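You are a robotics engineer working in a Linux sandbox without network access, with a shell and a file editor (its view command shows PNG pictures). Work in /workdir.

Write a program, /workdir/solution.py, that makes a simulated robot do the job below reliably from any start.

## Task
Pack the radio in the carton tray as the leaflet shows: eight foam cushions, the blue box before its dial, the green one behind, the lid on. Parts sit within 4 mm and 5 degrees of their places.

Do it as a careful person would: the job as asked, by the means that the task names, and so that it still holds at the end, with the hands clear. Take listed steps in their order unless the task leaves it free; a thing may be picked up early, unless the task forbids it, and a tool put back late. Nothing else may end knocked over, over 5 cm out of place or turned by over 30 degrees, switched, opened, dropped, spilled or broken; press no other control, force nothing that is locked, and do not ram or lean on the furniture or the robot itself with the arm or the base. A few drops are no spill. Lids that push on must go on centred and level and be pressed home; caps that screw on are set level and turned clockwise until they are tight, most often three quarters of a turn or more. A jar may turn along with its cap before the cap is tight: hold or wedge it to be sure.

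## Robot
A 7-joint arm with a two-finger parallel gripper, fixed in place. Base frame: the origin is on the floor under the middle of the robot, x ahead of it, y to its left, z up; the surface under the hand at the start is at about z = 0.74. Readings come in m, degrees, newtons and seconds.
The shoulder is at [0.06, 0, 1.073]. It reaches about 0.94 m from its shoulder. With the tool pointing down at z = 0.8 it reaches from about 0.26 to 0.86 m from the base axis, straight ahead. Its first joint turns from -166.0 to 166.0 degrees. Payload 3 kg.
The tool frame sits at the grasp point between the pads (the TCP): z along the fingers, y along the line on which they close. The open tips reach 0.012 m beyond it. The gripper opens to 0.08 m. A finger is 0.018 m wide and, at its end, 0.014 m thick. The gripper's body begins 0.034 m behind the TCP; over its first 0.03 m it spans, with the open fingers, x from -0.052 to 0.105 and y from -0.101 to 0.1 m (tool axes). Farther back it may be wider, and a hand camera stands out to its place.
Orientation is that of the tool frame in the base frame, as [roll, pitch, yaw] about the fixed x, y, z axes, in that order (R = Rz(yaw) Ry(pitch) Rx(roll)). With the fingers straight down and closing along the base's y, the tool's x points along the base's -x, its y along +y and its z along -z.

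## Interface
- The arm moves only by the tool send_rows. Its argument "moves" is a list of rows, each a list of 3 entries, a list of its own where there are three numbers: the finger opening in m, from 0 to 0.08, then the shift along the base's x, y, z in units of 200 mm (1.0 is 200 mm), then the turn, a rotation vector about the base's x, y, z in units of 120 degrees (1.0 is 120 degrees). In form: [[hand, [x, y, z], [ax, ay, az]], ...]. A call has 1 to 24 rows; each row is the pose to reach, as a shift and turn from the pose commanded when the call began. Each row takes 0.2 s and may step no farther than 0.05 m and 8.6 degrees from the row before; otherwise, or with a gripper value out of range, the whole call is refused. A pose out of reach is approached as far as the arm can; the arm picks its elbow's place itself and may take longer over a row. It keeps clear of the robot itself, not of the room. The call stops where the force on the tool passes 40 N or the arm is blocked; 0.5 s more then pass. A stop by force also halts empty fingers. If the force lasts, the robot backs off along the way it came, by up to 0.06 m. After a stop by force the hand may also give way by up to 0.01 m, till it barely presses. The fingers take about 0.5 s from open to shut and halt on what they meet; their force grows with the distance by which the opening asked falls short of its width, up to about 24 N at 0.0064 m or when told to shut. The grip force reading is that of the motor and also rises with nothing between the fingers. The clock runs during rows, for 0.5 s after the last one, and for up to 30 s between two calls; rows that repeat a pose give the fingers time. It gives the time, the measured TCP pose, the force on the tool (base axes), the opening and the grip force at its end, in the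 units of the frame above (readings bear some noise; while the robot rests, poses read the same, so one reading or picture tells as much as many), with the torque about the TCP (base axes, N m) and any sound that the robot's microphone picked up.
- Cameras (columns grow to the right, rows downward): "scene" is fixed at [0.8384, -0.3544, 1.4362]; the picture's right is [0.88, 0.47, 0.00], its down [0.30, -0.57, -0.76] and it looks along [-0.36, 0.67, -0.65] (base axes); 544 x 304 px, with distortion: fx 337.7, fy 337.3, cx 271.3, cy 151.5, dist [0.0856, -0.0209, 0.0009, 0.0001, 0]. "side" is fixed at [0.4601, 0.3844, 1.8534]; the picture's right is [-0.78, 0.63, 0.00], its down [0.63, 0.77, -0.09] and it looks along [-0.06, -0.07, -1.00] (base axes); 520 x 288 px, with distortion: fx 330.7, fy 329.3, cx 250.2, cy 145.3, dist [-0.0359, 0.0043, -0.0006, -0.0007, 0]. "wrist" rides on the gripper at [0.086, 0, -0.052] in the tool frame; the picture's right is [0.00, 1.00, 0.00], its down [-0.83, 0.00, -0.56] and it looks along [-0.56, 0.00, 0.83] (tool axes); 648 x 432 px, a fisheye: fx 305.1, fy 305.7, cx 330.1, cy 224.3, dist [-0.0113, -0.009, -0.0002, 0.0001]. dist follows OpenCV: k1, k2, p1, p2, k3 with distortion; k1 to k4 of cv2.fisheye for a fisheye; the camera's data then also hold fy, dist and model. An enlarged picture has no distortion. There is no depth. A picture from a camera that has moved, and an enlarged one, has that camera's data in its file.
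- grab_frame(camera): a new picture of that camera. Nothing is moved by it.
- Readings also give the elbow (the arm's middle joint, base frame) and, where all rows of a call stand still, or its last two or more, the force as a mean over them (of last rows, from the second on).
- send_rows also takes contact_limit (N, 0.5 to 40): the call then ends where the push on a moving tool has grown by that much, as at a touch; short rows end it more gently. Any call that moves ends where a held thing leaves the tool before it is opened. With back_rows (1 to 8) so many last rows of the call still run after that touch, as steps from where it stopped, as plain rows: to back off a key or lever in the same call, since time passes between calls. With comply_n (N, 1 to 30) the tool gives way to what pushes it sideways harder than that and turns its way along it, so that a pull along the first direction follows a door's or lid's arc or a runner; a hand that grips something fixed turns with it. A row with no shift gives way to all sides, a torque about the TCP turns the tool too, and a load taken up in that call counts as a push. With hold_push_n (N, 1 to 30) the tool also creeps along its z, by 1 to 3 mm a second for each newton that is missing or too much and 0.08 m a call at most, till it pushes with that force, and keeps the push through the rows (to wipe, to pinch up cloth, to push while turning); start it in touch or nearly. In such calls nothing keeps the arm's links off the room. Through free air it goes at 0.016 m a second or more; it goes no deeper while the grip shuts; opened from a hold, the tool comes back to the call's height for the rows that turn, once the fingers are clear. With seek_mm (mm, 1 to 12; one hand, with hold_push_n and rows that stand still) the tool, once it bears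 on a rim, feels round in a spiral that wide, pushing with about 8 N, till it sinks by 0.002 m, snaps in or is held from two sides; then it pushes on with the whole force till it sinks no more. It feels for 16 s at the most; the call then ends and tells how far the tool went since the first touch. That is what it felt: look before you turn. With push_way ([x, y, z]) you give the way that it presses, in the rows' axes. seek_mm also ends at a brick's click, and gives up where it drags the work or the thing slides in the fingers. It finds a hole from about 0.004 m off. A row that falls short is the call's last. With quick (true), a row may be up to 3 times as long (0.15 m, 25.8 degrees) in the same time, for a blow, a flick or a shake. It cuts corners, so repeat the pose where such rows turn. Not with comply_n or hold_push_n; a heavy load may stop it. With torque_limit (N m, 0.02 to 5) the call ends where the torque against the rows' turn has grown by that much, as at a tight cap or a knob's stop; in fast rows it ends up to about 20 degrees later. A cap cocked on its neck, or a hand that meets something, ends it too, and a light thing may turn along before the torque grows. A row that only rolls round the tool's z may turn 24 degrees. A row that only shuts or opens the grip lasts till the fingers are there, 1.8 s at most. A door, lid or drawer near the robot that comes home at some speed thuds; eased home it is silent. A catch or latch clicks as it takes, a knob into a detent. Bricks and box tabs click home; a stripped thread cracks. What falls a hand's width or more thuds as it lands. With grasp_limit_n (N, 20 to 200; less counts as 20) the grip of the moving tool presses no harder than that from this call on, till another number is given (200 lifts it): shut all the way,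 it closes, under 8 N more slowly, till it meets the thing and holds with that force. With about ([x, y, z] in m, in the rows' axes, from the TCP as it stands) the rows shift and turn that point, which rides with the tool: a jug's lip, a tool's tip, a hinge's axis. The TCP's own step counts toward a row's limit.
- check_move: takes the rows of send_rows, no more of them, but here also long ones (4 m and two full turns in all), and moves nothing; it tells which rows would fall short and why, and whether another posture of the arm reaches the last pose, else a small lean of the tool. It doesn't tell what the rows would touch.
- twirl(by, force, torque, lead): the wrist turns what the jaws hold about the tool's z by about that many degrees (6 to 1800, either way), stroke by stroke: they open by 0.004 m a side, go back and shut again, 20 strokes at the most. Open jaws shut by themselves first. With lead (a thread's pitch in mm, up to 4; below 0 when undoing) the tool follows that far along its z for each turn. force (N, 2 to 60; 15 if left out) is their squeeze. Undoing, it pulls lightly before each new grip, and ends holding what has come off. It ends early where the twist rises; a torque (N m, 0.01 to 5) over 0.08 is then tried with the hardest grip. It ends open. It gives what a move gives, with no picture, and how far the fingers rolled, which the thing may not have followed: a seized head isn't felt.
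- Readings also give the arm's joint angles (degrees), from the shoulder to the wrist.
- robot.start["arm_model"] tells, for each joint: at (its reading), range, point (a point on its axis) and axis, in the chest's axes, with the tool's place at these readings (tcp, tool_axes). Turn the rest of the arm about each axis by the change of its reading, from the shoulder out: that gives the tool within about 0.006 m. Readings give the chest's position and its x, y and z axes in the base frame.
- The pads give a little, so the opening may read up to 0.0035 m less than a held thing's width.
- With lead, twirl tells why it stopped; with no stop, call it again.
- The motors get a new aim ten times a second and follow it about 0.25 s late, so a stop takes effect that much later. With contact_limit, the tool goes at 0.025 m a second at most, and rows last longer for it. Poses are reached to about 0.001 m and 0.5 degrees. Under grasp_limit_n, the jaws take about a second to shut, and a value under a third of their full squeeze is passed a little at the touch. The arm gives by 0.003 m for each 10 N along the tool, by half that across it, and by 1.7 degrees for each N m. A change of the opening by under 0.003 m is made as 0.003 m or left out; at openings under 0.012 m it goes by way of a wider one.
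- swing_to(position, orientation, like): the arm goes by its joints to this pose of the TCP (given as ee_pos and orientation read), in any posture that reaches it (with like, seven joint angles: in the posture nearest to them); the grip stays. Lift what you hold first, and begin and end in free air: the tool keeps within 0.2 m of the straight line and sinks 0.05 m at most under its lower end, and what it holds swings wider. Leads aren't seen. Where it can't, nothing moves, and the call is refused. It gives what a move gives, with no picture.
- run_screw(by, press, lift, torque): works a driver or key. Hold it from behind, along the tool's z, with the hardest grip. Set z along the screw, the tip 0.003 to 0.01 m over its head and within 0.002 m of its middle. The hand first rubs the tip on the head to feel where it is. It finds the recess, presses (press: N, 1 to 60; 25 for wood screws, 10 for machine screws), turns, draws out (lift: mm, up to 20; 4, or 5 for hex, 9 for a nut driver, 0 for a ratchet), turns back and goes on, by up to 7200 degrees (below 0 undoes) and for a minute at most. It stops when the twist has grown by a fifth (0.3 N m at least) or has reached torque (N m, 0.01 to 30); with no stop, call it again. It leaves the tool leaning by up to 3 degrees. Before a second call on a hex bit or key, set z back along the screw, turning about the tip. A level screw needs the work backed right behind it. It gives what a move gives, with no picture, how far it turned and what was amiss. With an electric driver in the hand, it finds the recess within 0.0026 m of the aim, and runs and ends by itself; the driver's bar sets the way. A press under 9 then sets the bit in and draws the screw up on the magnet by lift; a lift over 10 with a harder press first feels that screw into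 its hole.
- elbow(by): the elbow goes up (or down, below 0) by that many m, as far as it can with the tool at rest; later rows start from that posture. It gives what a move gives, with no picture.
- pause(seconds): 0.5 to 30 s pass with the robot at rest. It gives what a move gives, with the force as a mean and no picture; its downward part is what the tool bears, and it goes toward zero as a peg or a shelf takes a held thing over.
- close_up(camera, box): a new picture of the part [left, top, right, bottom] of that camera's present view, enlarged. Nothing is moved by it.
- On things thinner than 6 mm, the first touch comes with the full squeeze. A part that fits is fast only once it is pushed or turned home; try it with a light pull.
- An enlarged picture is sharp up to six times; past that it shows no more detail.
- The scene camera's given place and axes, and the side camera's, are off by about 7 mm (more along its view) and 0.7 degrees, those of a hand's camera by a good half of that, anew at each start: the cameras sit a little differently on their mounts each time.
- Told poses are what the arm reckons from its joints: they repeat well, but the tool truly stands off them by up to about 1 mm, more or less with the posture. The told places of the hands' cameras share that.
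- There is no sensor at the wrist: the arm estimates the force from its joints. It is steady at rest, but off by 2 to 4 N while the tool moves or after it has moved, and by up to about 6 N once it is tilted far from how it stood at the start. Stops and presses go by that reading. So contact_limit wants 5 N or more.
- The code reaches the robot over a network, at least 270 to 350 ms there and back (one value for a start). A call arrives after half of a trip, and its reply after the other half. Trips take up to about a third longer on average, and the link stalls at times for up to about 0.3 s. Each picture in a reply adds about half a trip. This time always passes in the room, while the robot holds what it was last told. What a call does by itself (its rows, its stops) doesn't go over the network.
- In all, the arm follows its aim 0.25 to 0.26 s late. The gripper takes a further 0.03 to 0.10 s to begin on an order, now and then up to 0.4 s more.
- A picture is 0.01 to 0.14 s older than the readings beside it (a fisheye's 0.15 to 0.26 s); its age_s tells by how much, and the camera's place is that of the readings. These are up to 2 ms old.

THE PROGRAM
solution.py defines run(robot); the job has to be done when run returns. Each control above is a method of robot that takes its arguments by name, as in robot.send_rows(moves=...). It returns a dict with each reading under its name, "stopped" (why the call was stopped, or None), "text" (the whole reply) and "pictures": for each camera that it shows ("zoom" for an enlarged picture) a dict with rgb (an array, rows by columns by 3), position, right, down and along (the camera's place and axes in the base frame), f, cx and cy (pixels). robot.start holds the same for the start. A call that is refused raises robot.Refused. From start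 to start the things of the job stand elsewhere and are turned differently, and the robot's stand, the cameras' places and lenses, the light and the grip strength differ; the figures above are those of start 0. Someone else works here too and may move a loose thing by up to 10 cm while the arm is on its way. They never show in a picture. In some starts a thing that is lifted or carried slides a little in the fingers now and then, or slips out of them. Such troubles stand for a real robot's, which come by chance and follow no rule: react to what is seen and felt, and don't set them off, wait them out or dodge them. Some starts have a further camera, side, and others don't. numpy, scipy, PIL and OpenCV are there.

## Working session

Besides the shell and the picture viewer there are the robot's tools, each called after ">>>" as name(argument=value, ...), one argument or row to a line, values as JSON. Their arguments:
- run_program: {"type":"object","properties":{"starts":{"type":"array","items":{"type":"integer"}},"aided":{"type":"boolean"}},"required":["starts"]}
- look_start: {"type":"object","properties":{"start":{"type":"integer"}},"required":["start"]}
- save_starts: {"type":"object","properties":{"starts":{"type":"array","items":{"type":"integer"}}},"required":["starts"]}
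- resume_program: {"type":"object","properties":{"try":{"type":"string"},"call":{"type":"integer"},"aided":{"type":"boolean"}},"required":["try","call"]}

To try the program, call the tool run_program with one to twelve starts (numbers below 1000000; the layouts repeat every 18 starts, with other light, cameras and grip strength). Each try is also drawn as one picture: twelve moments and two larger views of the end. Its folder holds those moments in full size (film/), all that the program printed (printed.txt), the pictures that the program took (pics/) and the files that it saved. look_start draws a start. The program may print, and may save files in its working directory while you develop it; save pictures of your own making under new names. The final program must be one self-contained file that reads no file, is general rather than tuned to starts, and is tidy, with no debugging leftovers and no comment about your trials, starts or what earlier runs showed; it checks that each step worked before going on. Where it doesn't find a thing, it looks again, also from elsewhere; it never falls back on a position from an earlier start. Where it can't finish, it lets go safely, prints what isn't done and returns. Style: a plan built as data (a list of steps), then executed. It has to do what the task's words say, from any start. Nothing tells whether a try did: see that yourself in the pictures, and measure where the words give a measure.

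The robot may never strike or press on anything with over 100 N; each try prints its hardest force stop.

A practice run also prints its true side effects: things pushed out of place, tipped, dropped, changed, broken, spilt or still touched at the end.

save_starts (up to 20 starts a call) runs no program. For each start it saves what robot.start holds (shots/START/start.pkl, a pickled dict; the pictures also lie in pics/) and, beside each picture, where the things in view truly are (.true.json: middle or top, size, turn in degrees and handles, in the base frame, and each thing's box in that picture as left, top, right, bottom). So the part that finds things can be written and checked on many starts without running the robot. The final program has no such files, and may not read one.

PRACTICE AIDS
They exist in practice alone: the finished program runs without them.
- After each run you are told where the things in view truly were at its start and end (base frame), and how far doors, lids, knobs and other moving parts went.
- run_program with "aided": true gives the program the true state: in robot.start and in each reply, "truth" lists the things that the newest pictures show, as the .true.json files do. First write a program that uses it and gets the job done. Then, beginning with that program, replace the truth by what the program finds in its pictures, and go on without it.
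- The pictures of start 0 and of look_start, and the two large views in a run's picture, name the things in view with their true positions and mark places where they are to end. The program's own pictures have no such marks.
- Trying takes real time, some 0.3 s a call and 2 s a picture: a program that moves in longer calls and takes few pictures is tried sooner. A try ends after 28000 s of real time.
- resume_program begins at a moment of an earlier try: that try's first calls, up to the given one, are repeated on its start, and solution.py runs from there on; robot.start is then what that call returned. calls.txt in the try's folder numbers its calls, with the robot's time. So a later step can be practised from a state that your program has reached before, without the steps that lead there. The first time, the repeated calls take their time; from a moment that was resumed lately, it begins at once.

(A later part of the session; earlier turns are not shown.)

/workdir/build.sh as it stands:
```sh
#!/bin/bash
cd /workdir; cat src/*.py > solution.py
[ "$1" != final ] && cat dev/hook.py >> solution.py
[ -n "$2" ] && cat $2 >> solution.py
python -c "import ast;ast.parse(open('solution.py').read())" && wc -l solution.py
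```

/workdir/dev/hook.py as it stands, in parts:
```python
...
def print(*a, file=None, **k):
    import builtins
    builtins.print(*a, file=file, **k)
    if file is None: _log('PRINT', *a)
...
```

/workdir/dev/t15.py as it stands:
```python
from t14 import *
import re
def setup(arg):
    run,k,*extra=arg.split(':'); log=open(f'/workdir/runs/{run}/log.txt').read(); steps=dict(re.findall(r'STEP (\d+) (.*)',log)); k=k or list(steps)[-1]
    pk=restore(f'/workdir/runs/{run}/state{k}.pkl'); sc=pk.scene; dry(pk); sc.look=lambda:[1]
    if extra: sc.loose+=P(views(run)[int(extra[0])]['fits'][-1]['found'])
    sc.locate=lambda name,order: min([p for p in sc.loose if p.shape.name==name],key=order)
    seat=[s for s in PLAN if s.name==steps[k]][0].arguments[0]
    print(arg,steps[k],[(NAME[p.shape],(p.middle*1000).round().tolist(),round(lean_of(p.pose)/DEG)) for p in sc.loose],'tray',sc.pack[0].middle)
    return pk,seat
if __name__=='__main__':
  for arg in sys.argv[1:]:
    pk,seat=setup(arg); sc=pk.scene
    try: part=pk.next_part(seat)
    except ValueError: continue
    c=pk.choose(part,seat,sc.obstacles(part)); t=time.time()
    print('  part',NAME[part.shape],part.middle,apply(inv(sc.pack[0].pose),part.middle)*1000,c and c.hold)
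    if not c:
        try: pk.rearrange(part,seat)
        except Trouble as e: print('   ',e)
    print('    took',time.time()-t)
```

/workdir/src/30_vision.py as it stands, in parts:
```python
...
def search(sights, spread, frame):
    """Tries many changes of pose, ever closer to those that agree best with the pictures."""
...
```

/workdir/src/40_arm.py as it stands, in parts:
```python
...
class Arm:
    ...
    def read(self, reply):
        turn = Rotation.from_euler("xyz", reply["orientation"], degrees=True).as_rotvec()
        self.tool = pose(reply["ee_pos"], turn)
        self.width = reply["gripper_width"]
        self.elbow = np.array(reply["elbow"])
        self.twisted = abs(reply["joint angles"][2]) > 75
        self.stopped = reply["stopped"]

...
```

```bash
cd /workdir && for s in 2030 2048; do echo == $s; grep -B9 -A9 "lower False" runs/087_start$s/log.txt | cut -c1-200; done; echo == 2044; grep -B10 -A12 "lower False\|SEATED False" runs/087_start2044/log.txt | cut -c1-200
```

```text
== 2030
[134 314s] elbow JOINTS [54.2, 14.2, -37.8, 130.5, 15.0, 38.7, 48.7] [0.1831, 0.0839, 1.363]
[136 315s]   v44 pick radiox1 0.88/110 moved [-0.1  0.2  0.7][ 0.1 -0.   0.3] vs [ 1.4 -0.2  0.4] yaw 0.0 tilt 0.3/0
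[139 321s] fingers 0 -> 15.8 F [-0.7 -1.1  1.5]
[145 333s]   v45 see_held radiox1 0.84/85 moved [ 2.4 -0.8 -2. ][ 1.1 -3.3 -0.1] vs [-0.3  1.6  1.3] yaw 0.0 tilt 3.5/0
[145 333s]   v45 see_group trayx5 0.60/173 moved [ 0.2  0.1 -0.1][ 0.  -0.1 -0.1] vs [ 0.3  0.  -0.3] yaw 0.1 tilt 0.1/0
[146 335s]   err [ 0.7  0.1 -0.4] [-0.1  0.  -0.2] F [-0.6 -0.8 -4.3]
[147 336s] STOP row 1: touch [510.9 435.6 897.8] F [0.5, -0.9, -4.9] w 0.0158
[147 336s]   err [-0.3  0.2 34.8] [ 0.1 -0.4  0. ] F [ 0.5 -0.9 -4.9]
[148 338s]   err [0.7 0.1 0.8] [0.1 0.5 0.1] F [ 0.3 -1.  -4.5]
[148 338s] lower False [ 0.2 -0.5 48.3][-0.  -0.2  0.1] [ 0.3 -1.  -4.5]
[151 341s]   v46 see_held radiox1 0.82/103 moved [-1.4 -0.4  1.8][-1.3  6.2  0. ] vs [ 0.  -0.2  0.2] yaw 0.2 tilt 6.2/6
[151 341s]   v46 see_group trayx5 0.78/98 moved [ 0.2 -0.  -0.1][ 0. -0. -0.] vs [ 0.2  0.2 -0.3] yaw 0.1 tilt 0.0/0
[152 342s]   err [ 1.2 -0.7  0.7] [-0.   0.3  0.2] F [ 1.4 -0.2 -4.4]
[153 346s] STOP row 3: touch [512.8 434.6 867.1] F [-0.3, -0.8, -3.8] w 0.0158
[153 346s]   err [0.9 0.3 2.4] [-0.1  0.2  0.3] F [-0.3 -0.8 -3.8]
[153 346s] lower True [-0.2 -0.4  2.4][ 0.2 -0.1  0.3] [-0.3 -0.8 -3.8]
[159 357s]   v47+48 see_group trayx6 0.75/1001 moved [-0.3  0.  -0. ][-0.  -0.1  0.2] vs [ 0.4 -0.1 -0.2] yaw 0.3 tilt 0.1/0
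[159 357s]   v47+48 is_seated lowx1 0.72/69 moved [-0.7  0.9 -0. ][-0.  -0.1  1.3] vs [ 0.7 -0.7 -0.3] yaw 1.5 tilt 0.1/0
[159 357s]   v47+48 is_seated lowx1 0.71/69 moved [ 0.4 -0.  -0. ][ 0.   0.  -0.9] vs [ 0.1  0.6 -0.3] yaw -0.6 tilt 0.1/0
== 2048
[235 531s] CHOOSE high (70.1, -45.1, 52, 90) ((0, 2, 41), 'head -65 pitch 0')
[237 535s]   v71 pick highx1 0.78/123 moved [-0.  -0.2  0. ][-0.  -0.1  0.1] vs [ 0.1  1.1 -0.1] yaw 19.9 tilt 0.2/90
[240 542s] fingers 0 -> 26.7 F [ 0.9 -1.9  1.2]
[245 551s]   v72 see_held highx1 0.73/108 moved [-3.5  0.3  2.4][ 0.1 -2.6 -0.6] 
[245 551s]   v72 see_group trayx9 0.87/162 moved [ 0.1  0.8 -0.3][0.1 0.  0.2] vs [-0.4  0.4 -0.5] yaw 0.1 tilt 0.1/0
[246 553s]   err [-0.3  0.2  0.4] [0.  0.1 0.2] F [-0.4 -1.7 -2. ]
[247 554s] STOP row 1: touch [495.7 522.5 903.5] F [-0.1, -1.5, 0.2] w 0.0264
[247 554s]   err [-0.6  0.5 31.4] [0.  0.1 0.2] F [-0.1 -1.5  0.2]
[248 556s]   err [ 0.2  0.1 -0.3] [0.1 0.1 0. ] F [ 0.5  0.5 -1.7]
[248 556s] lower False [-0.1 -0.9 44.2][-0.2 -0.   0.2] [ 0.5  0.5 -1.7]
[251 559s]   v73 see_held highx1 0.75/109 moved [-0.1 -0.4 -0. ][0. 0. 0.] 
[251 559s]   v73 see_group trayx9 0.83/182 moved [-0.1 -0.1 -0.5][ 0.1  0.  -0. ] vs [-0.2  0.4 -0.7] yaw 0.1 tilt 0.1/0
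[252 561s]   err [ 0.6  0.1 -0.2] [ 0.1  0.2 -0.3] F [ 0.5 -2.  -0.2]
[253 564s]   err [-0.  -0.  -0.1] [ 0.1  0.2 -0.3] F [ 2.1 -0.8  0.2]
[253 564s] lower True [ 0.1 -0.2 -0.1][-0.2 -0.  -0.3] [ 2.1 -0.8  0.2]
[262 582s]   v74+75 see_group trayx10 0.73/1428 moved [-2.1  0.3  0. ][-0.2 -0.  -0.6] vs [ 0.3  1.  -0.2] yaw -0.5 tilt 0.2/0
[262 582s]   v74+75 see_group radiox3 0.72/604 moved [-0.9  0.1 -0. ][-0.5 -0.1  0.6] vs [-0.3  1.2 -0.1] yaw -0.6 tilt 0.5/0
[262 582s]   v74+75 is_seated bluex1 0.84/77 moved [1.1 0.  0. ][-0.   0.   0.3] vs [-0.3  1.1 -0.3] yaw -0.2 tilt 0.0/0
[262 582s]   v74+75 is_seated greenx1 0.83/185 moved [-0.8  0.2 -0.2][0.1 0.  0.2] vs [-0.4  1.2 -0.5] yaw 0.2 tilt 0.1/0
== 2044
[160 378s]   v54+55 inspect radiox1 0.83/366 moved [ 0.1 -0.   0. ][ 0.   0.1 -0. ] vs [ 0.  -0.5 -0.8] yaw 0.0 tilt 0.1/0
[160 378s] CHOOSE radio (0, 0, 21.7, 0) ((0, 0, 93), 'head 2 pitch 0')
[162 383s]   v56 pick radiox1 0.93/110 moved [ 0.2 -0.3  0.6][-0.   0.1  0.2] vs [ 0.4 -0.5 -0.2] yaw 0.3 tilt 0.2/0
[165 389s] fingers 0 -> 15.8 F [ 0.1 -2.8  1.3]
[169 395s]   v57 see_held radiox1 0.82/91 moved [-1.8 -0.4  5.6][-0.2 -3.  -0.3] vs [0.6 3.7 1. ] yaw 0.5 tilt 3.1/1
[169 395s]   v57 see_group trayx5 0.61/182 moved [ 0.2 -0.2  0.2][ 0.  -0.   0.2] vs [0.2 0.5 0. ] yaw 0.5 tilt 0.0/0
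[170 397s]   err [ 0.2 -0.3 -1. ] [-0.  -0.1  0. ] F [ 1.5 -2.6 -6. ]
[171 399s] STOP row 1: touch [598.7 339.6 906.3] F [0.4, -1.8, -6.2] w 0.0158
[171 399s]   err [ 0.7 -0.  35.2] [-0.  -0.1  0. ] F [ 0.4 -1.8 -6.2]
[172 400s]   err [-0.5 -0.3  0.7] [0. 0. 0.] F [ 0.  -1.5 -7.2]
[172 400s] lower False [-0.3 -0.5 48.2][-0.1  0.   0. ] [ 0.  -1.5 -7.2]
[175 403s]   v58 see_held radiox1 0.85/111 moved [ 0.4 -0.   0.6][0.1 6.3 0. ] vs [-0.2  0.3 -0.5] yaw 0.4 tilt 6.4/6
[175 403s]   v58 see_group trayx5 0.73/97 moved [0.1 0.2 0.1][ 0. -0.  0.] vs [ 0.1  0.6 -0.1] yaw 0.5 tilt 0.0/0
[176 405s]   err [-0.3 -0.7  0.4] [-0.2  0.3  0.1] F [ 1.2 -0.4 -7. ]
[177 408s]   err [-0.  -0.   1.9] [-0.1  0.2  0.1] F [ 0.7 -1.1 -2.8]
[177 408s] lower True [-0.2  0.5  1.9][0.2 0.1 0.1] [ 0.7 -1.1 -2.8]
[183 419s]   v59+60 see_group trayx6 0.76/994 moved [-0.4  0.8 -0.5][-0.   0.   0.1] vs [-0.7  0.2 -0.7] yaw 0.6 tilt 0.0/0
[183 419s]   v59+60 is_seated lowx1 0.76/159 moved [-0.1 -0.1 -0.1][-0.  -0.1 -0.4] vs [ 0.  -0.6 -0.4] yaw 0.1 tilt 0.1/0
[183 419s]   v59+60 is_seated lowx1 0.69/69 moved [-0.6  0.4 -0.1][-0.  -0.   0.9] vs [ 0.  -0.1 -0.4] yaw 1.4 tilt 0.0/0
[183 419s]   v59+60 is_seated lowx1 0.67/69 moved [ 0.9 -0.6 -0.1][0.1 0.  0.1] vs [-1.1 -0.  -0.4] yaw 0.6 tilt 0.1/0
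[183 419s]   v59+60 is_seated lowx1 0.75/158 moved [-0.4 -0.2 -0.1][0.1 0.  0.4] vs [-0.4 -1.1 -0.4] yaw 0.9 tilt 0.1/0
[183 419s]   v59+60 is_seated radiox1 0.77/288 moved [ 0.  -0.1 -0.4][-0.   0.1 -0.1] vs [-0.7  0.3 -0.5] yaw 0.4 tilt 0.1/0
[183 419s] STEP 9 find the dial
--
[299 669s] fingers 0 -> 27.3 F [ 0.5 -2.8  3.1]
[304 678s]   v91 see_held highx1 0.66/115 moved [-0.2  0.1 -0.2][ 0.1  0.  -0.3] 
[304 678s]   v91 see_group trayx10 0.83/240 moved [-0.3  0.3  0.5][-0.1 -0.1  0.1] vs [-0.8  0.   0.3] yaw 0.5 tilt 0.1/0
[305 680s]   err [0.5 0.3 0.2] [-0.2 -0.2  0.2] F [ 0.5 -0.8  1.7]
[306 683s]   err [-0.1  0.2  0.2] [-0.2 -0.2  0.2] F [-0.2 -0.4  2.2]
[306 683s] lower True [ 0.1 -0.   0.2][-0.2  0.2  0.2] [-0.2 -0.4  2.2]
[315 701s]   v92+93 see_group trayx11 0.73/1633 moved [ 0.4 -0.1 -0.3][0.  0.1 0.1] vs [-0.7  0.3 -0.5] yaw 0.6 tilt 0.1/0
[315 701s]   v92+93 see_group radiox4 0.73/886 moved [-0.1  0.  -0.3][-0.  -0.1  0.1] vs [-0.3  0.2 -0.4] yaw 0.6 tilt 0.1/0
[315 701s]   v92+93 is_seated bluex1 0.81/120 moved [-0.1  0.1 -0.4][-0.   0.  -0.4] vs [ 0.1  0.4 -0.7] yaw 0.5 tilt 0.0/0
[315 701s]   v92+93 is_seated greenx1 0.79/92 moved [-0.4 -0.  -0.2][-0.   0.  -0.3] vs [-0.6  0.2 -0.5] yaw 0.5 tilt 0.0/0
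[315 701s] SEATED False green (0, 64.5, -18, 180)
[317 709s] elbow JOINTS [74.9, 22.6, -42.0, 124.7, 2.6, 19.3, 14.3] [0.16, 0.157, 1.3411]
[319 713s] elbow JOINTS [73.3, 22.6, -40.4, 127.1, -22.3, 13.0, 62.1] [0.163, 0.156, 1.3408]
[323 720s]   v94+95 is_seated greenx1 0.82/71 moved [-0.5  0.1  0.5][-0.   0.   0.1] vs [-0.8  0.2  0.2] yaw 0.9 tilt 0.0/0
[323 720s] SEATED False green (0, 64.5, -18, 180)
[323 720s]   v92+93 is_seated highx1 0.67/206 moved [-0.2 -0.2 -0.3][-0.   0.1 -0.2] vs [-0.4  0.  -0.6] yaw -6.6 tilt 0.1/90
[323 720s]   v92+93 is_seated highx1 0.75/287 moved [-0.5 -0.   0.1][ 0.   0.  -0.5] vs [ 0.  -0.1 -0.2] yaw -5.9 tilt 0.0/90
[323 720s]   v92+93 is_seated highx1 0.77/284 moved [-0.1 -0.5  0.2][-0. -0. -0.] vs [ 0.1  0.4 -0.1] yaw -16.4 tilt 0.0/90
[323 720s] STEP 15 green box
[327 729s]   v96+97 inspect greenx1 0.86/85 moved [-2.  -1.6  0.4][-1.   0.8 -0.6] vs [-0.  -0.6  0.1] yaw 0.1 tilt 1.2/0
[327 729s]   v96+97 inspect greenx1 0.85/85 moved [ 1.2  1.7 -0.2][-0.1  0.1  0.4] vs [-0.7 -0.  -0.1] yaw 0.6 tilt 0.1/0
[327 729s] CHOOSE green (0, 64.5, -18, 180) ((0, 0, 111), 'head 13 pitch 0')
[330 736s]   v98 pick greenx1 0.88/33 moved [ 0.4 -0.4  0. ][ 0.   0.  -0.2] vs [-0.3  0.4 -0.1] yaw 0.4 tilt 0.1/0
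[333 742s] fingers 0 -> 14.3 F [ 1.2 -0.6  0.8]
[337 747s]   v99 see_held greenx1 0.89/80 moved [-0.  -0.1 -0.1][-0.1 -0.  -0.2] 
[337 747s]   v99 see_group trayx10 0.80/393 moved [-0.5 -0.3  0.4][0.2 0.1 0.1] vs [-0.5 -0.2  0.2] yaw 0.6 tilt 0.2/0
[338 749s]   err [ 0.2  0.6 -0. ] [-0.1  0.1 -0.2] F [-0.4 -2.4  0.8]
```

```bash
cd /workdir && cp -r src src_v10 && ./build.sh final && cp solution.py solution_v10_final.py && tail -42 runs/084_start2002/log.txt | cut -c1-260; ls runs/084_start2002 | head -40
```

```text
1526 solution.py
[291 743s]   v89+90 inspect highx1 0.76/320 moved [ 2.4  0.4 11.5][-0.4 -0.5  1.1] vs [-0.4  0.7  0. ] yaw -44.5 tilt 0.4/90
[291 743s]   v89+90 inspect highx1 0.76/319 moved [-0.1  0.2 -0. ][-0.1 -0.1  0. ] vs [-0.4  0.6  0. ] yaw -44.5 tilt 0.1/90
[291 743s] CHOOSE high (70.1, -45.1, 52, 90) ((0, 2, 41), 'head -62 pitch -5')
[293 747s]   v91 pick highx1 0.82/123 moved [-0.  -0.4 -0.1][-0.   0.   0.1] vs [-0.1  0.9 -0.1] yaw -44.4 tilt 0.1/90
[296 754s] fingers 48 -> 48.7 F [1.  1.2 1.6]
[301 764s]   v92 see_held highx1 0.77/116 moved [ 0.1 -0.   0.1][-0.1  0.1  0.4] 
[301 764s]   v92 see_group trayx9 0.91/134 moved [ 0.4 -0.4  0.6][0.1 0.  0. ] vs [-0.3  0.9  0.4] yaw -0.2 tilt 0.1/0
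[302 766s]   err [ 0.1  0.4 -0.6] [-0.   0.1 -0. ] F [ 0.  -2.2 -2.6]
[303 769s]   err [-0.1  0.2  0.1] [-0.   0.1 -0. ] F [ 1.4 -0.3 -1.5]
[303 769s] lower True [-0.   0.2  0.1][ 0.1  0.1 -0. ] [ 1.4 -0.3 -1.5]
[313 793s]   v93+94 see_group trayx10 0.77/1432 moved [-0.1 -0.2 -0.2][ 0.   0.2 -0. ] vs [-0.1  0.9 -0.4] yaw -0.2 tilt 0.2/0
[313 793s]   v93+94 see_group radiox3 0.78/707 moved [-0.3  0.1  0.1][ 0.3 -0.1  0.1] vs [ 0.1  0.8 -0. ] yaw -0.2 tilt 0.3/0
[313 793s]   v93+94 is_seated bluex1 0.86/157 moved [ 0.4 -0.2 -0.1][ 0.   0.1 -0.1] vs [ 0.   1.  -0.4] yaw -0.6 tilt 0.1/0
[313 793s]   v93+94 is_seated greenx1 0.79/96 moved [-0.3 -0.  -0.4][-0.  0. -0.] vs [ 0.7  0.8 -0.7] yaw -0.6 tilt 0.0/0
[313 793s]   v93+94 is_seated highx1 0.75/271 moved [-0.4 -0.2 -0.2][ 0.1  0.  -0.4] vs [-0.2  1.3 -0.5] yaw -0.6 tilt 0.1/90
[313 793s]   v93+94 is_seated highx1 0.79/272 moved [ 0.  -0.2 -0. ][-0.1 -0.1 -0.6] vs [-0.   0.4 -0.3] yaw -12.7 tilt 0.1/90
[313 793s] STEP 14 high cushion 3
[317 806s]   v95+96 inspect highx1 0.77/299 moved [5.9 0.6 4. ][ 0.2 -0.5 -0.8] vs [0.4 0.  0. ] yaw 44.6 tilt 0.6/90
[317 806s]   v95+96 inspect highx1 0.77/299 moved [-0.2 -0.1  0. ][ 0.1 -0.2  0. ] vs [ 0.4 -0.   0. ] yaw 44.6 tilt 0.2/90
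[317 806s] CHOOSE high (70.1, 45.1, 52, 180) ((2, 0, 41), 'head -71 pitch 0')
[319 810s]   v97 pick highx1 0.86/117 moved [ 0.4  0.3 -0.2][-0.  -0.1  0.1] vs [ 0.4  0.4 -0.1] yaw 44.7 tilt 0.2/90
[322 817s] fingers 48 -> 48.7 F [-0.1 -0.7  2.4]
[327 827s]   v98 see_held highx1 0.75/105 moved [ 0.2 -0.7  0.4][-0.5  0.1  0.5] 
[327 827s]   v98 see_group trayx10 0.80/338 moved [0.5 0.2 0.3][ 0.1  0.1 -0.1] vs [-0.6  1.1  0.1] yaw -0.4 tilt 0.1/0
[328 829s]   err [ 0.1 -0.3  0.3] [ 0.   0.  -0.1] F [ 0.1 -0.5 -2.2]
[329 832s]   err [-0.4 -0.2 -0.2] [-0.   0.1  0. ] F [ 1.1 -1.1 -1.5]
[329 832s] lower True [ 0.2  0.6 -0.2][ 0.1 -0.   0. ] [ 1.1 -1.1 -1.5]
[338 854s]   v99+100 see_group trayx11 0.75/1600 moved [ 0.   0.4 -0.1][-0.3  0.1 -0.1] vs [-0.7  1.  -0.3] yaw -0.5 tilt 0.3/0
[338 854s]   v99+100 see_group radiox4 0.76/887 moved [-0.2 -0.5  0. ][ 0.2 -0.1  0. ] vs [-0.1  0.5 -0.1] yaw -0.4 tilt 0.2/0
[338 854s]   v99+100 is_seated bluex1 0.83/161 moved [0.4 0.5 0.1][0.  0.  0.5] vs [-0.3  1.3 -0.2] yaw -0.3 tilt 0.1/0
[338 854s]   v99+100 is_seated greenx1 0.82/87 moved [-0.1 -0.2 -0.1][-0.   0.   0.2] vs [ 0.3  0.7 -0.4] yaw -0.6 tilt 0.0/0
[338 854s]   v99+100 is_seated highx1 0.73/271 moved [-0.4 -0.4 -0. ][ 0.1  0.  -0.2] vs [-0.5  1.3 -0.3] yaw -0.6 tilt 0.1/90
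[338 854s]   v99+100 is_seated highx1 0.78/272 moved [0.2 0.  0.1][-0.  -0.1 -0.2] vs [-0.6  0.3 -0.2] yaw -20.6 tilt 0.1/90
[338 854s]   v99+100 is_seated highx1 0.75/220 moved [-0.4 -0.1  0. ][-0.1 -0.  -0.3] vs [-0.3  0.4 -0.3] yaw -21.7 tilt 0.1/90
[338 854s] STEP 15 high cushion 4
[342 865s]   v101+102 inspect highx1 0.82/153 moved [-0.4  1.8  0.4][-1.5  0.2  1.7] vs [-0.1  0.2  0.4] yaw -39.2 tilt 13.6/100
[342 865s] CHOOSE high (-70.1, 45.1, 52, 270) None
[342 865s] DRAGGED from high [488.9 588.2 770.4] tilt 14
[342 865s] DRAGGED to False [488.9 588.2 770.4] lean 10
[342 865s] PRINT Stopped because the cushion can't be gripped where it is. Not done: high cushion 4, lid
[343 885s] SCORE low 1.2/0,0.4/0,0.5/0,1.3/0,72.3/3T100 high 0.2,2.2,1.8 radio 1.0/0 blue  0.8/0 green 1.4/0 lid 379.1/18
[343 885s] END real 1195 cpu 152
calls.txt
film
film.png
frames.pkl
log.txt
pics
printed.txt
solution.py
state1.pkl
state10.pkl
state11.pkl
state12.pkl
state13.pkl
state14.pkl
state15.pkl
state2.pkl
state3.pkl
state4.pkl
state5.pkl
state6.pkl
state7.pkl
state8.pkl
state9.pkl
views.pkl
```

View /workdir/runs/084_start2002/film.png

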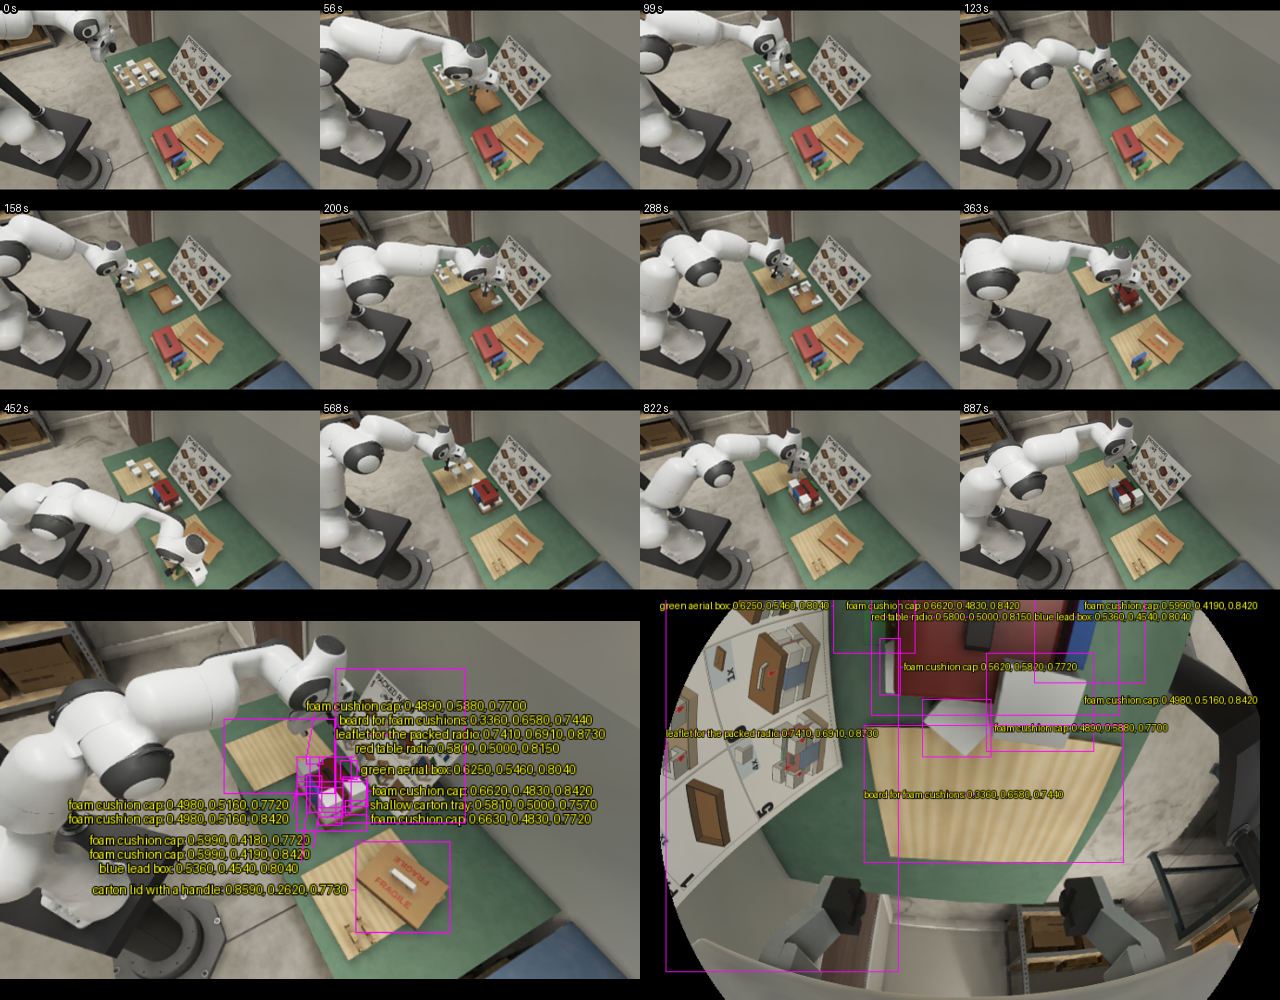

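```bash
cd /workdir && ls dev && cat dev/hard*.py 2>/dev/null | head -60; cat src/20_shapes.py; grep -n "CHOOSE\|DRAGGED\|TRANSFER\|left the\|NEAR\|STEP" runs/084_start2002/log.txt | cut -c1-200 | sed -n 18,60p
```

```text
cases.pkl
col.py
dial.py
ev.sh
frames.py
geo.py
held.py
held2.py
hook.py
hook_v1.py
leaf.py
lib.py
lid.py
m2.py
measure.py
mini.py
mkcases.py
mont.py
odd.sh
par.pkl
par2.pkl
part.sh
probe.py
rel.py
rel2.py
show.py
showset.py
skew0.pkl
skew15.pkl
skew19.pkl
skew2.pkl
skew22.pkl
skew7.pkl
slides.py
state.py
sum.sh
t1.py
t10.py
t11.py
t12.py
t13.py
t14.py
t15.py
t16.py
t17.py
t18.py
t19.py
t2.py
t20.py
t21.py
t22.py
t23.py
t24.py
t25.py
t26.py
t27.py
t28.py
t29.py
t3.py
t30.py
t4.py
t5.py
t6.py
t7.py
t8.py
t9.py
truthcheck.py
x1.py
x2.py
x3.py
x4.py
x5.py
x6.py
x7.py
# ---------------------------------------------------------------- the parts

Edges = namedtuple("Edges", "points along first second convex")


def edges_of(blocks, spacing):
    """Points on the edges of joined blocks, with each edge's direction and its two faces' normals."""
    quadrants = np.array(list(itertools.product((-1, 1), repeat=2)))
    found = []
    for (low, high), axis, corner in itertools.product(blocks, range(3), quadrants):
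        axes = np.roll(np.eye(3), -axis, axis=0)
        count = int((high - low)[axis] / min(spacing, norm(high - low) / 8))
        for number in range(count):
            point = low + (high - low) * (0.5 + np.r_[(number + 0.5) / count - 0.5, corner / 2] @ axes)
            solid = inside(point + 0.1 * MM * quadrants @ axes[1:], blocks)
            if solid.sum() in (1, 3):
                convex = solid.sum() == 1
                outward = -quadrants[solid][0] if convex else quadrants[~solid][0]
                found.append((point, axes[0], outward[0] * axes[1], outward[1] * axes[2], convex))
    return Edges(*map(np.array, zip(*found)))


class Shape:
    """A kind of part in one of the ways it can rest: blocks in a frame whose origin is under its middle.

    Its colour is a range of log(red / green) and one of log(blue / green). Its outline from above repeats after
    a turn by its period. Trim is a handle or a label on the body.
    """

    def __init__(self, name, body, colour, rounding=0.4, period=180, trim=(), soft=False):
        self.name = name
        self.soft = soft
        self.body = np.array(body)
        self.blocks = np.array([*body, *trim])
        self.size = np.ptp(np.concatenate(body), axis=0)
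        self.colour = np.array(colour).T
        self.period = period * DEG
        self.edges = edges_of(self.blocks, norm(self.size) / 30)
        shares = np.array(list(itertools.product(np.linspace(0.15, 0.85, 5), np.linspace(0.2, 0.8, 3), [1])))
        self.skin = np.concatenate([low + (high - low) * shares + (0, 0, 0.2 * MM) for low, high in body])
        shares = np.array(list(itertools.product((0.15, 0.5, 0.85), repeat=3)))
        self.core = np.concatenate([low + (high - low) * shares for low, high in body])
        on_body = inside(self.edges.points, self.body + [[-0.1 * MM], [0.1 * MM]])
        self.rounding = rounding * MM * (on_body & self.edges.convex)


def cushion(plate, walls, period):
    body = [slab(56, 56, *plate), block(-28, -10, -28, 28, *walls), block(-10, 28, -28, -10, *walls)]
    return Shape("cushion", body, ((-0.07, 0.07), (-0.1, 0.06)), rounding=1.7, period=period, soft=True)


def box(name, colour):
    """A box that stands, lies flat or lies on its edge. Lying, it has the end with the barcode towards -y."""
    ways = ((slab(76, 15, 0, 120), []),
            (slab(76, 120, 0, 15), [block(-19, 19, -48, -30, 15, 15.3)]),
            (slab(15, 120, 0, 76), [block(-7.8, 7.8, -48, -30, 19, 57)]))
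    return [Shape(name, [body], colour, rounding=1, trim=label, soft=True) for body, label in ways]


def tray_body(length, width, wall, floor, height):
    x, y = length / 2 - wall, width / 2 - wall
    ends = [block(side * x, side * length / 2, -width / 2, width / 2, floor, height) for side in (-1, 1)]
    sides = [block(-x, x, side * y, side * width / 2, floor, height) for side in (-1, 1)]
    return [slab(length, width, 0, floor)] + ends + sides


CARTON = ((0.08, 0.4), (-0.6, -0.17))
TRAY = Shape("tray", tray_body(204, 154, 2.7, 3.7, 33.6), CARTON)
LOW_CAP = cushion((0, 18), (18, 56), period=360)
HIGH_CAP = cushion((38, 56), (0, 38), period=90)
RADIO = Shape("radio", [slab(160, 110, 0, 90)], ((0.35, 1.6), (-0.3, 0.1)), rounding=5, trim=[slab(68, 16, 98, 106.4)])
BLUE_BOX, *BLUE_LYING = box("blue box", ((-1.4, -0.1), (0.15, 1.2)))
GREEN_BOX, *GREEN_LYING = box("green box", ((-1.3, -0.33), (-0.9, -0.14)))
LID = Shape("lid", [slab(207, 157, 0, 26)], CARTON,
            trim=[slab(72, 16.5, 40, 48), *(block(side * 36, side * 44.5, -8, 8, 26, 26.3) for side in (-1, 1))])
RACK = Shape("rack", [slab(76, 40, 0, 22)], CARTON)
CAPS = [LOW_CAP, HIGH_CAP]
BOXES = [BLUE_BOX, GREEN_BOX]
LYING = BLUE_LYING + GREEN_LYING
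SHAPES = [TRAY, RADIO, LID] + CAPS + BOXES + LYING
QUARTER_TURNS = Rotation.create_group("O").as_rotvec()


@dataclass(eq=False)
class Part:
    shape: Shape
    pose: np.ndarray

    @property
    def middle(self):
        return apply(self.pose, (0, 0, self.shape.size[2] / 2))

    @property
    def top(self):
        return apply(self.pose, corners_of(self.shape.body))[:, 2].max()

    @property
    def outline(self):
        return apply(self.pose, self.shape.edges.points)

    def spans(self, points, margin):
        """Which points lie over or under the part, grown by the margin."""
        return (abs(apply(inv(self.pose), points)[..., :2]) < self.shape.size[:2] / 2 + margin).all(axis=-1)


def moved(parts, move):
    return [Part(part.shape, move @ part.pose) for part in parts]


def stances(part, shape):
    """The poses in which that shape fills the same space as the part; a lying box keeps its top."""
    core = apply(part.pose, corners_of(part.shape.body + [[MM], [-MM]]))
    centred = part.pose @ pose((0, 0, part.shape.size[2] / 2))
    poses = [centred @ pose(turn=turn) @ pose((0, 0, -shape.size[2] / 2)) for turn in QUARTER_TURNS]
    if part.shape in LYING and shape in BOXES:
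        poses = [stance for stance in poses if stance[:3, 2] @ part.pose[:3, 1] > 0.5]
    return [stance for stance in poses if inside(apply(inv(stance), core), shape.body).all()]


def touches(points, parts, aside, above):
    """Whether a point is in or under one of the parts, grown by these margins."""
    growth = [(-aside, -aside, -1), (aside, aside, above)]
    return any(inside(apply(inv(part.pose), points), part.shape.blocks + growth).any() for part in parts)


def finger_blocks(opening):
    half = opening / MM / 2
    tips = [block(-9.5, 9.5, side * half, side * (half + 14), -10, 12) for side in (-1, 1)]
    return np.array(tips + [block(-11, 11, side * half, side * (half + 27), -34, -10) for side in (-1, 1)])


# The gripper's body, the camera and the wrist, in the tool's frame.
HAND = np.array([block(-52, 35, -102, 102, -100, -34), block(35, 105, -22, 22, -100, -34), slab(130, 130, -260, -100)])


296:[208 498s] CHOOSE high (-70.1, -45.1, 52, 0) ((2, 0, 41), 'head -55 pitch 0')
299:[215 512s] STOP row 7: the held thing left the tool [473.2 605.  857.1] F [1.7, 0.8, -2.1] w 0.0479
329:[228 545s] NEAR [473. 607. 831.] [('foam c', [498, 516, 772], 0), ('foam c', [562, 582, 772], 0), ('foam c', [486, 587, 771], 100)]
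334:[232 561s] STEP 11 high cushion 1
337:[236 573s] CHOOSE high (-70.1, -45.1, 52, 0) ((2, 0, 41), 'head 26 pitch 0')
340:[244 591s] STOP row 7: the held thing left the tool [422.4 578.8 857. ] F [0.1, 0.5, -1.3] w 0.0482
381:[257 626s] NEAR [421. 580. 832.] [('foam c', [498, 516, 772], 0), ('foam c', [400, 563, 770], 130), ('foam c', [489, 588, 770], 100)]
386:[261 665s] STEP 12 high cushion 1
388:[265 677s] CHOOSE high (-70.1, -45.1, 52, 0) ((0, 2, 41), 'head -61 pitch 15')
401:[287 731s] STEP 13 high cushion 2
404:[291 743s] CHOOSE high (70.1, -45.1, 52, 90) ((0, 2, 41), 'head -62 pitch -5')
418:[313 793s] STEP 14 high cushion 3
421:[317 806s] CHOOSE high (70.1, 45.1, 52, 180) ((2, 0, 41), 'head -71 pitch 0')
436:[338 854s] STEP 15 high cushion 4
438:[342 865s] CHOOSE high (-70.1, 45.1, 52, 270) None
439:[342 865s] DRAGGED from high [488.9 588.2 770.4] tilt 14
440:[342 865s] DRAGGED to False [488.9 588.2 770.4] lean 10
```

```bash
cd /workdir && python - <<'EOF'
import glob,re,os
seen=set(); starts=set()
for f in sorted(glob.glob('runs/*/log.txt')):
    run=os.path.basename(os.path.dirname(f))
    if run[:3]=='084': continue
    L=open(f).read().split('\n'); step=''; t0=None
    if any('MEDDLE' in l for l in L): continue
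    m=re.search(r'start(\d+)',run)
    if m and any('lid' in l and 'STEP' in l for l in L): starts.add(m.group(1))
    for l in L:
        if ' STEP ' in l: step=l.split('STEP')[1].split(' ',2)[2]
        if 'fingers 0 ->' in l: t0=l.split(']')[0]
        if 'left the tool' in l:
            print(run,step,'| grip',t0,'|',l[:110].replace('the held thing left the tool',''))
print(len(starts))
EOF
```

```text
011_start0  | grip None | [57 138s] send_rows STOP stopped in row 3: ; the commanded pose is now the measure
011_start0  | grip [80 176s | [100 206s] send_rows STOP stopped in row 1: ; the commanded pose is now the measur
011_start0  | grip [120 237s | [149 293s] send_rows STOP stopped in row 1: ; the commanded pose is now the measur
011_start0  | grip [120 237s | [169 324s] send_rows STOP stopped in row 1: ; the commanded pose is now the measur
012_start0  | grip [42 100s | [86 168s] send_rows STOP stopped in row 1: ; the commanded pose is now the measure
012_start0  | grip [42 100s | [91 176s] send_rows STOP stopped in row 1: ; the commanded pose is now the measure
012_start0  | grip [42 100s | [96 182s] send_rows STOP stopped in row 1: ; the commanded pose is now the measure
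012_start0  | grip [42 100s | [101 189s] send_rows STOP stopped in row 1: ; the commanded pose is now the measur
018_start0 low cushion 4 | grip [86 201s | [88 205s] send_rows STOP row 6:  [233.3 480.5 841.2] F [-0.4, 1.9, -0.9] T [0.02, 
018_start7 green box | grip [165 346s | [167 351s] send_rows STOP row 14:  [ 674.8  293.2 1008.4] F [0.7, 0.5, -2.3] T [-0
018_start7 green box | grip [191 406s | [199 422s] send_rows STOP row 2:  [580.7 452.  875.1] F [-0.6, 1.5, 1.1] T [-0.37,
022_start13 low cushion 1 | grip [37 101s | [39 106s] send_rows STOP row 12:  [442.8 433.3 841.1] F [-0.1, -0.7, 0.7] T [-0.09
022_start13 green box | grip [195 393s | [197 398s] send_rows STOP row 9:  [703.1 133.5 987.4] F [0.3, -0.1, 0.8] T [-0.1, 
022_start16 blue box | grip [132 267s | [140 284s] send_rows STOP row 1:  [665.9 452.  876.1] F [-0.2, -1.7, 2.9] T [-0.01
022_start17 high cushion 1 | grip [173 355s | [183 380s] send_rows STOP row 5:  [445.9 452.6 868.9] F [-0.9, 1.0, 0.6] T [-0.19,
024_start0 radio | grip [134 325s | [135 327s] STOP row 4:  [565.5 142.6 889.6] F [1.6, 0.6, 1.0] w 0.0
024_start13 low cushion 4 | grip [137 322s | [139 326s] STOP row 7:  [257.6 559.2 867.6] F [-0.5, 0.0, 0.6] w 0.0
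024_start13 blue box | grip [277 623s | [278 625s] STOP row 4:  [695.7   8.8 909.2] F [0.4, -0.5, -0.1] w 0.0002
024_start13 blue box | grip [312 714s | [314 718s] STOP row 3:  [693.8   8.3 986.8] F [0.6, 0.0, 0.9] w 0.0
024_start13 green box | grip [353 806s | [355 810s] STOP row 3:  [725.7 -22.8 965.2] F [0.6, 1.0, 1.2] w 0.0009
024_start16 green box | grip [188 432s | [190 436s] STOP row 4:  [858.1  11.2 974.6] F [1.5, -1.2, 0.0] w 0.0
024_start16 high cushion 1 | grip [232 531s | [238 541s] STOP row 1:  [707.1 136.9 829.9] F [-0.4, -0.7, -0.1] w 0.0097
024_start7 radio | grip [137 320s | [138 322s] STOP row 4:  [764.8  99.7 889.5] F [-0.5, 0.8, -1.4] w 0.0
024_start7 blue box | grip [179 415s | [181 420s] STOP row 9:  [777.4 164.2 975.2] F [0.6, -0.9, -1.0] w 0.0 heard: thud
029_start28 high cushion 1 | grip [213 468s | [222 490s] STOP row 5:  [562.6 414.6 870.9] F [-1.3, 0.1, -0.2] w 0.0478
031_start37 high cushion 1 | grip [210 466s | [219 489s] STOP row 4:  [435.7 407.9 870.2] F [-2.1, 1.8, 0.6] w 0.0483
031_start40 high cushion 2 | grip [236 542s | [245 566s] STOP row 5:  [595.  421.2 869.2] F [0.7, 0.4, 0.1] w 0.0493
031_start43 high cushion 2 | grip [247 560s | [257 586s] STOP row 2:  [693.3 389.2 868.8] F [1.1, -2.1, 3.3] w 0.0482
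031_start44 high cushion 4 | grip [330 754s | [340 777s] STOP row 2:  [531.4 284.6 870.5] F [0.4, -1.0, 1.3] w 0.0481
031_start46 green box | grip [187 440s | [189 445s] STOP row 5:  [817.7   7.9 974.8] F [-0.4, -0.1, -1.4] w 0.0
033_start58 low cushion 1 | grip [44 120s | [46 124s] STOP row 6:  [491.8 564.1 872. ] F [-1.0, -0.4, -0.3] w 0.0
033_start58 low cushion 4 | grip [156 385s | [158 390s] STOP row 12:  [246.7 573.6 876.8] F [-0.1, -1.6, 0.6] w 0.0
033_start58 high cushion 3 | grip [399 1041s | [401 1046s] STOP row 9:  [420.3 656.5 936.9] F [-2.1, 0.0, -0.2] w 0.0 heard: thud
038_start53 high cushion 1 | grip [169 1788s | [178 1810s] STOP row 5:  [589.8 525.5 866.8] F [-0.6, 0.0, 1.7] w 0.0482
043_start62 radio | grip [141 325s | [142 326s] STOP row 4:  [565.8  90.2 888.8] F [1.4, 0.4, -0.8] w 0.0
043_start62 blue box | grip [195 453s | [197 457s] STOP row 6:  [648.4  44.4 974.8] F [0.8, 0.4, 0.9] w 0.0 heard: thud
043_start62 high cushion 1 | grip [302 714s | [311 737s] STOP row 5:  [596.2 341.7 869.1] F [2.2, 0.8, 0.8] w 0.0481
043_start64 blue box | grip [162 376s | [164 381s] STOP row 11:  [684.8 208.7 995.2] F [0.1, 0.1, 0.1] w 0.0 heard: thud
043_start65 low cushion 2 | grip [68 168s | [69 170s] STOP row 4:  [273.8 644.4 833.6] F [-1.9, 1.0, 0.4] w 0.0
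046_start87 high cushion 4 | grip [217 1240s | [227 1268s] STOP row 5:  [761.6  37.1 868.3] F [-0.1, 0.1, 1.5] w 0.0493
048_start1004 high cushion 4 | grip [296 678s | [298 682s] STOP row 6:  [263.9 621.6 846.2] F [0.8, 0.6, -0.3] w 0.0
048_start1004 high cushion 4 | grip [325 788s | [328 796s] STOP row 4:  [348.9 594.6 953.5] F [0.3, 0.7, 0.2] w 0.0 heard: thud
064_start1101 high cushion 2 | grip [244 583s | [254 606s] STOP row 3:  [544.1 562.6 870.5] F [0.3, -0.3, -0.1] w 0.0489
064_start1101 high cushion 3 | grip [271 647s | [281 671s] STOP row 2:  [456.3 596.2 868.6] F [-0.6, 1.0, 0.3] w 0.0473
064_start1103 high cushion 4 | grip [333 794s | [343 820s] STOP row 5:  [526.9 382.7 869.2] F [-1.8, -1.8, 0.4] w 0.048
064_start1104 high cushion 1 | grip [228 530s | [238 553s] STOP row 5:  [409.  427.3 868.9] F [-0.6, 0.9, 1.1] w 0.0483
064_start1107 low cushion 1 | grip [44 124s | [46 127s] STOP row 4:  [464.5 377.1 840.6] F [-2.9, -0.2, 0.9] w 0.0
080_start2054 lid | grip [337 823s | [339 826s] STOP row 4:  [872.4 164.1 929.2] F [-0.5, -0.6, -0.8] w 0.0
080_start2096 high cushion 1 | grip [218 494s | [228 518s] STOP row 5:  [597.7 340.7 869.4] F [2.0, -1.2, 0.4] w 0.048
081_start1313 high cushion 4 | grip [276 1390s | [280 1400s] STOP row 2:  [454.2 552.9 868.4] F [-0.6, -0.7, -1.6] w 0.0464
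082_start1313 high cushion 4 | grip None | [9 706s] STOP row 1:  [182.9 753.2 802. ] F [-2.8, -0.4, 1.5] w 0.0509
082_start1313 high cushion 4 | grip None | [25 732s] STOP row 1:  [182.3 751.8 802.1] F [-0.5, -0.8, 1.0] w 0.0479
082_start1313 high cushion 4 | grip None | [41 758s] STOP row 1:  [181.  751.8 802.2] F [-0.2, 0.3, -1.7] w 0.0441
082_start1313 high cushion 4 | grip None | [57 784s] STOP row 1:  [180.3 751.3 803.2] F [-0.5, -1.6, 3.3] w 0.0403
082_start1313 high cushion 4 | grip None | [73 811s] STOP row 1:  [179.6 750.3 802.4] F [-2.1, -1.8, 4.4] w 0.0312
083_start1313 high cushion 4 | grip [55 820s | [59 831s] STOP row 2:  [457.6 551.6 868.7] F [-1.3, -2.2, -0.1] w 0.0483
086_start1313 green box | grip [219 523s | [221 527s] STOP row 5:  [684.4 158.1 900. ] F [0.1, -1.5, -0.5] w 0.0
086_start2032 high cushion 4 | grip [524 1139s | [534 1160s] STOP row 5:  [651.3 320.5 868.6] F [-0.5, -0.9, -2.0] w 0.0482
087_start1208 blue box | grip [163 378s | [164 380s] STOP row 4:  [794.3 -16.2 909.1] F [-1.4, 0.0, -0.1] w 0.003
89
```

```bash
cd /workdir && cat dev/state.py; cat dev/t29.py | head -50; cat dev/t30.py | head -40; nproc
```

```text
from lib import *
class FakeRobot:
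    Refused=Exception
    def __init__(s): s.start=pickle.load(open('/workdir/shots/0/start.pkl','rb'))
def restore(path):
    st=pickle.load(open(path,'rb'))
    pk=Packer(FakeRobot(),[TRAY]+[seat.shape for step in PLAN for seat in step.arguments]); sc=pk.scene
    sc.mount,sc.skew,sc.loose,sc.pack,sc.racks=st['mount'],st['skew'],P(st['loose']),P(st['pack']),{SH[k]:Part(RACK,v) for k,v in st['racks'].items()} if isinstance(st['racks'],dict) else dict(enumerate(P(st['racks']))); vars(sc.arm).update(st['arm'])
    sc.places=P(st.get('vacated',[])); pk.dial_known=st.get('dial',False); pk.seated={PLAN[n].arguments[0]:sc.pack[i] for n,i in st['seated']}
    return pk
# carry profiles on the 18 layouts
from t13 import *
for s in map(int,sys.argv[1:]):
    pk=scene_of(s); sc=pk.scene; arm=pk.arm; out=[]
    if len(sc.loose)<12: continue
    for step in PLAN:
        if not step.arguments: continue
        seat=step.arguments[0]; part=pk.next_part(seat); c=pk.choose(part,seat,sc.obstacles(part))
        if c:
            taken=Part(c.shape,part.pose@c.stance); arm.tool=taken.pose@c.grip; sc.take(part,taken,c.hold.width*MM); arm.aim=raised(arm.tool,0.035); arm.opening=0
            log=[arm.aim]; z0=arm.tool[2,3]; bad=[]
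            def mv(*g,**k):
                for x in g:
                    bad.extend(not reachable(t) for t in waypoints(log[-1],x,0.04)); log.append(x)
                arm.aim=g[-1]; return True
            arm.move=mv; t=time.time(); sc.carry(pk.seat_pose(seat,(*c.hold.offset[:2],seat.heights[0]))@sc.grip); sc.held=None
            segs=[(round(norm((b-a)[:2,3])*100),round((a[2,3]-z0)*1000),round((b[2,3]-z0)*1000)) for a,b in zip(log,log[1:]) if norm((b-a)[:2,3])>0.001]
            out.append(step.name[:2]+':'+'+'.join(f'{d}@{a}'+(f'-{b}' if abs(a-b)>2 else '') for d,a,b in segs)+('!' if any(bad) else ''))
        else: sc.loose.remove(part)
        pk.note_seated(seat)
    print(s,' '.join(out),flush=True)
from t15 import *
pk,seat=setup('045_start87:'); sc=pk.scene
part=pk.next_part(seat); print(NAME[part.shape],apply(inv(sc.pack[0].pose),part.middle)*1000,yaw_of(inv(sc.pack[0].pose)@part.pose)/DEG,[(NAME[p.shape],(apply(inv(sc.pack[0].pose),p.middle)*1000).round().tolist()) for p in sc.pack])
radio=[p for p in sc.loose if p.shape is RADIO]
for o in (sc.obstacles(part),sc.obstacles(part,*radio)):
    print(len(list(ways_to_take(part,LOW_CAP,o))),len(ways_to_lift(part,LOW_CAP,o)),pk.choose(part,seat,o) is not None)
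if radio: print('radio',len(ways_to_lift(radio[0],RADIO,sc.obstacles(radio[0]))))
2
```

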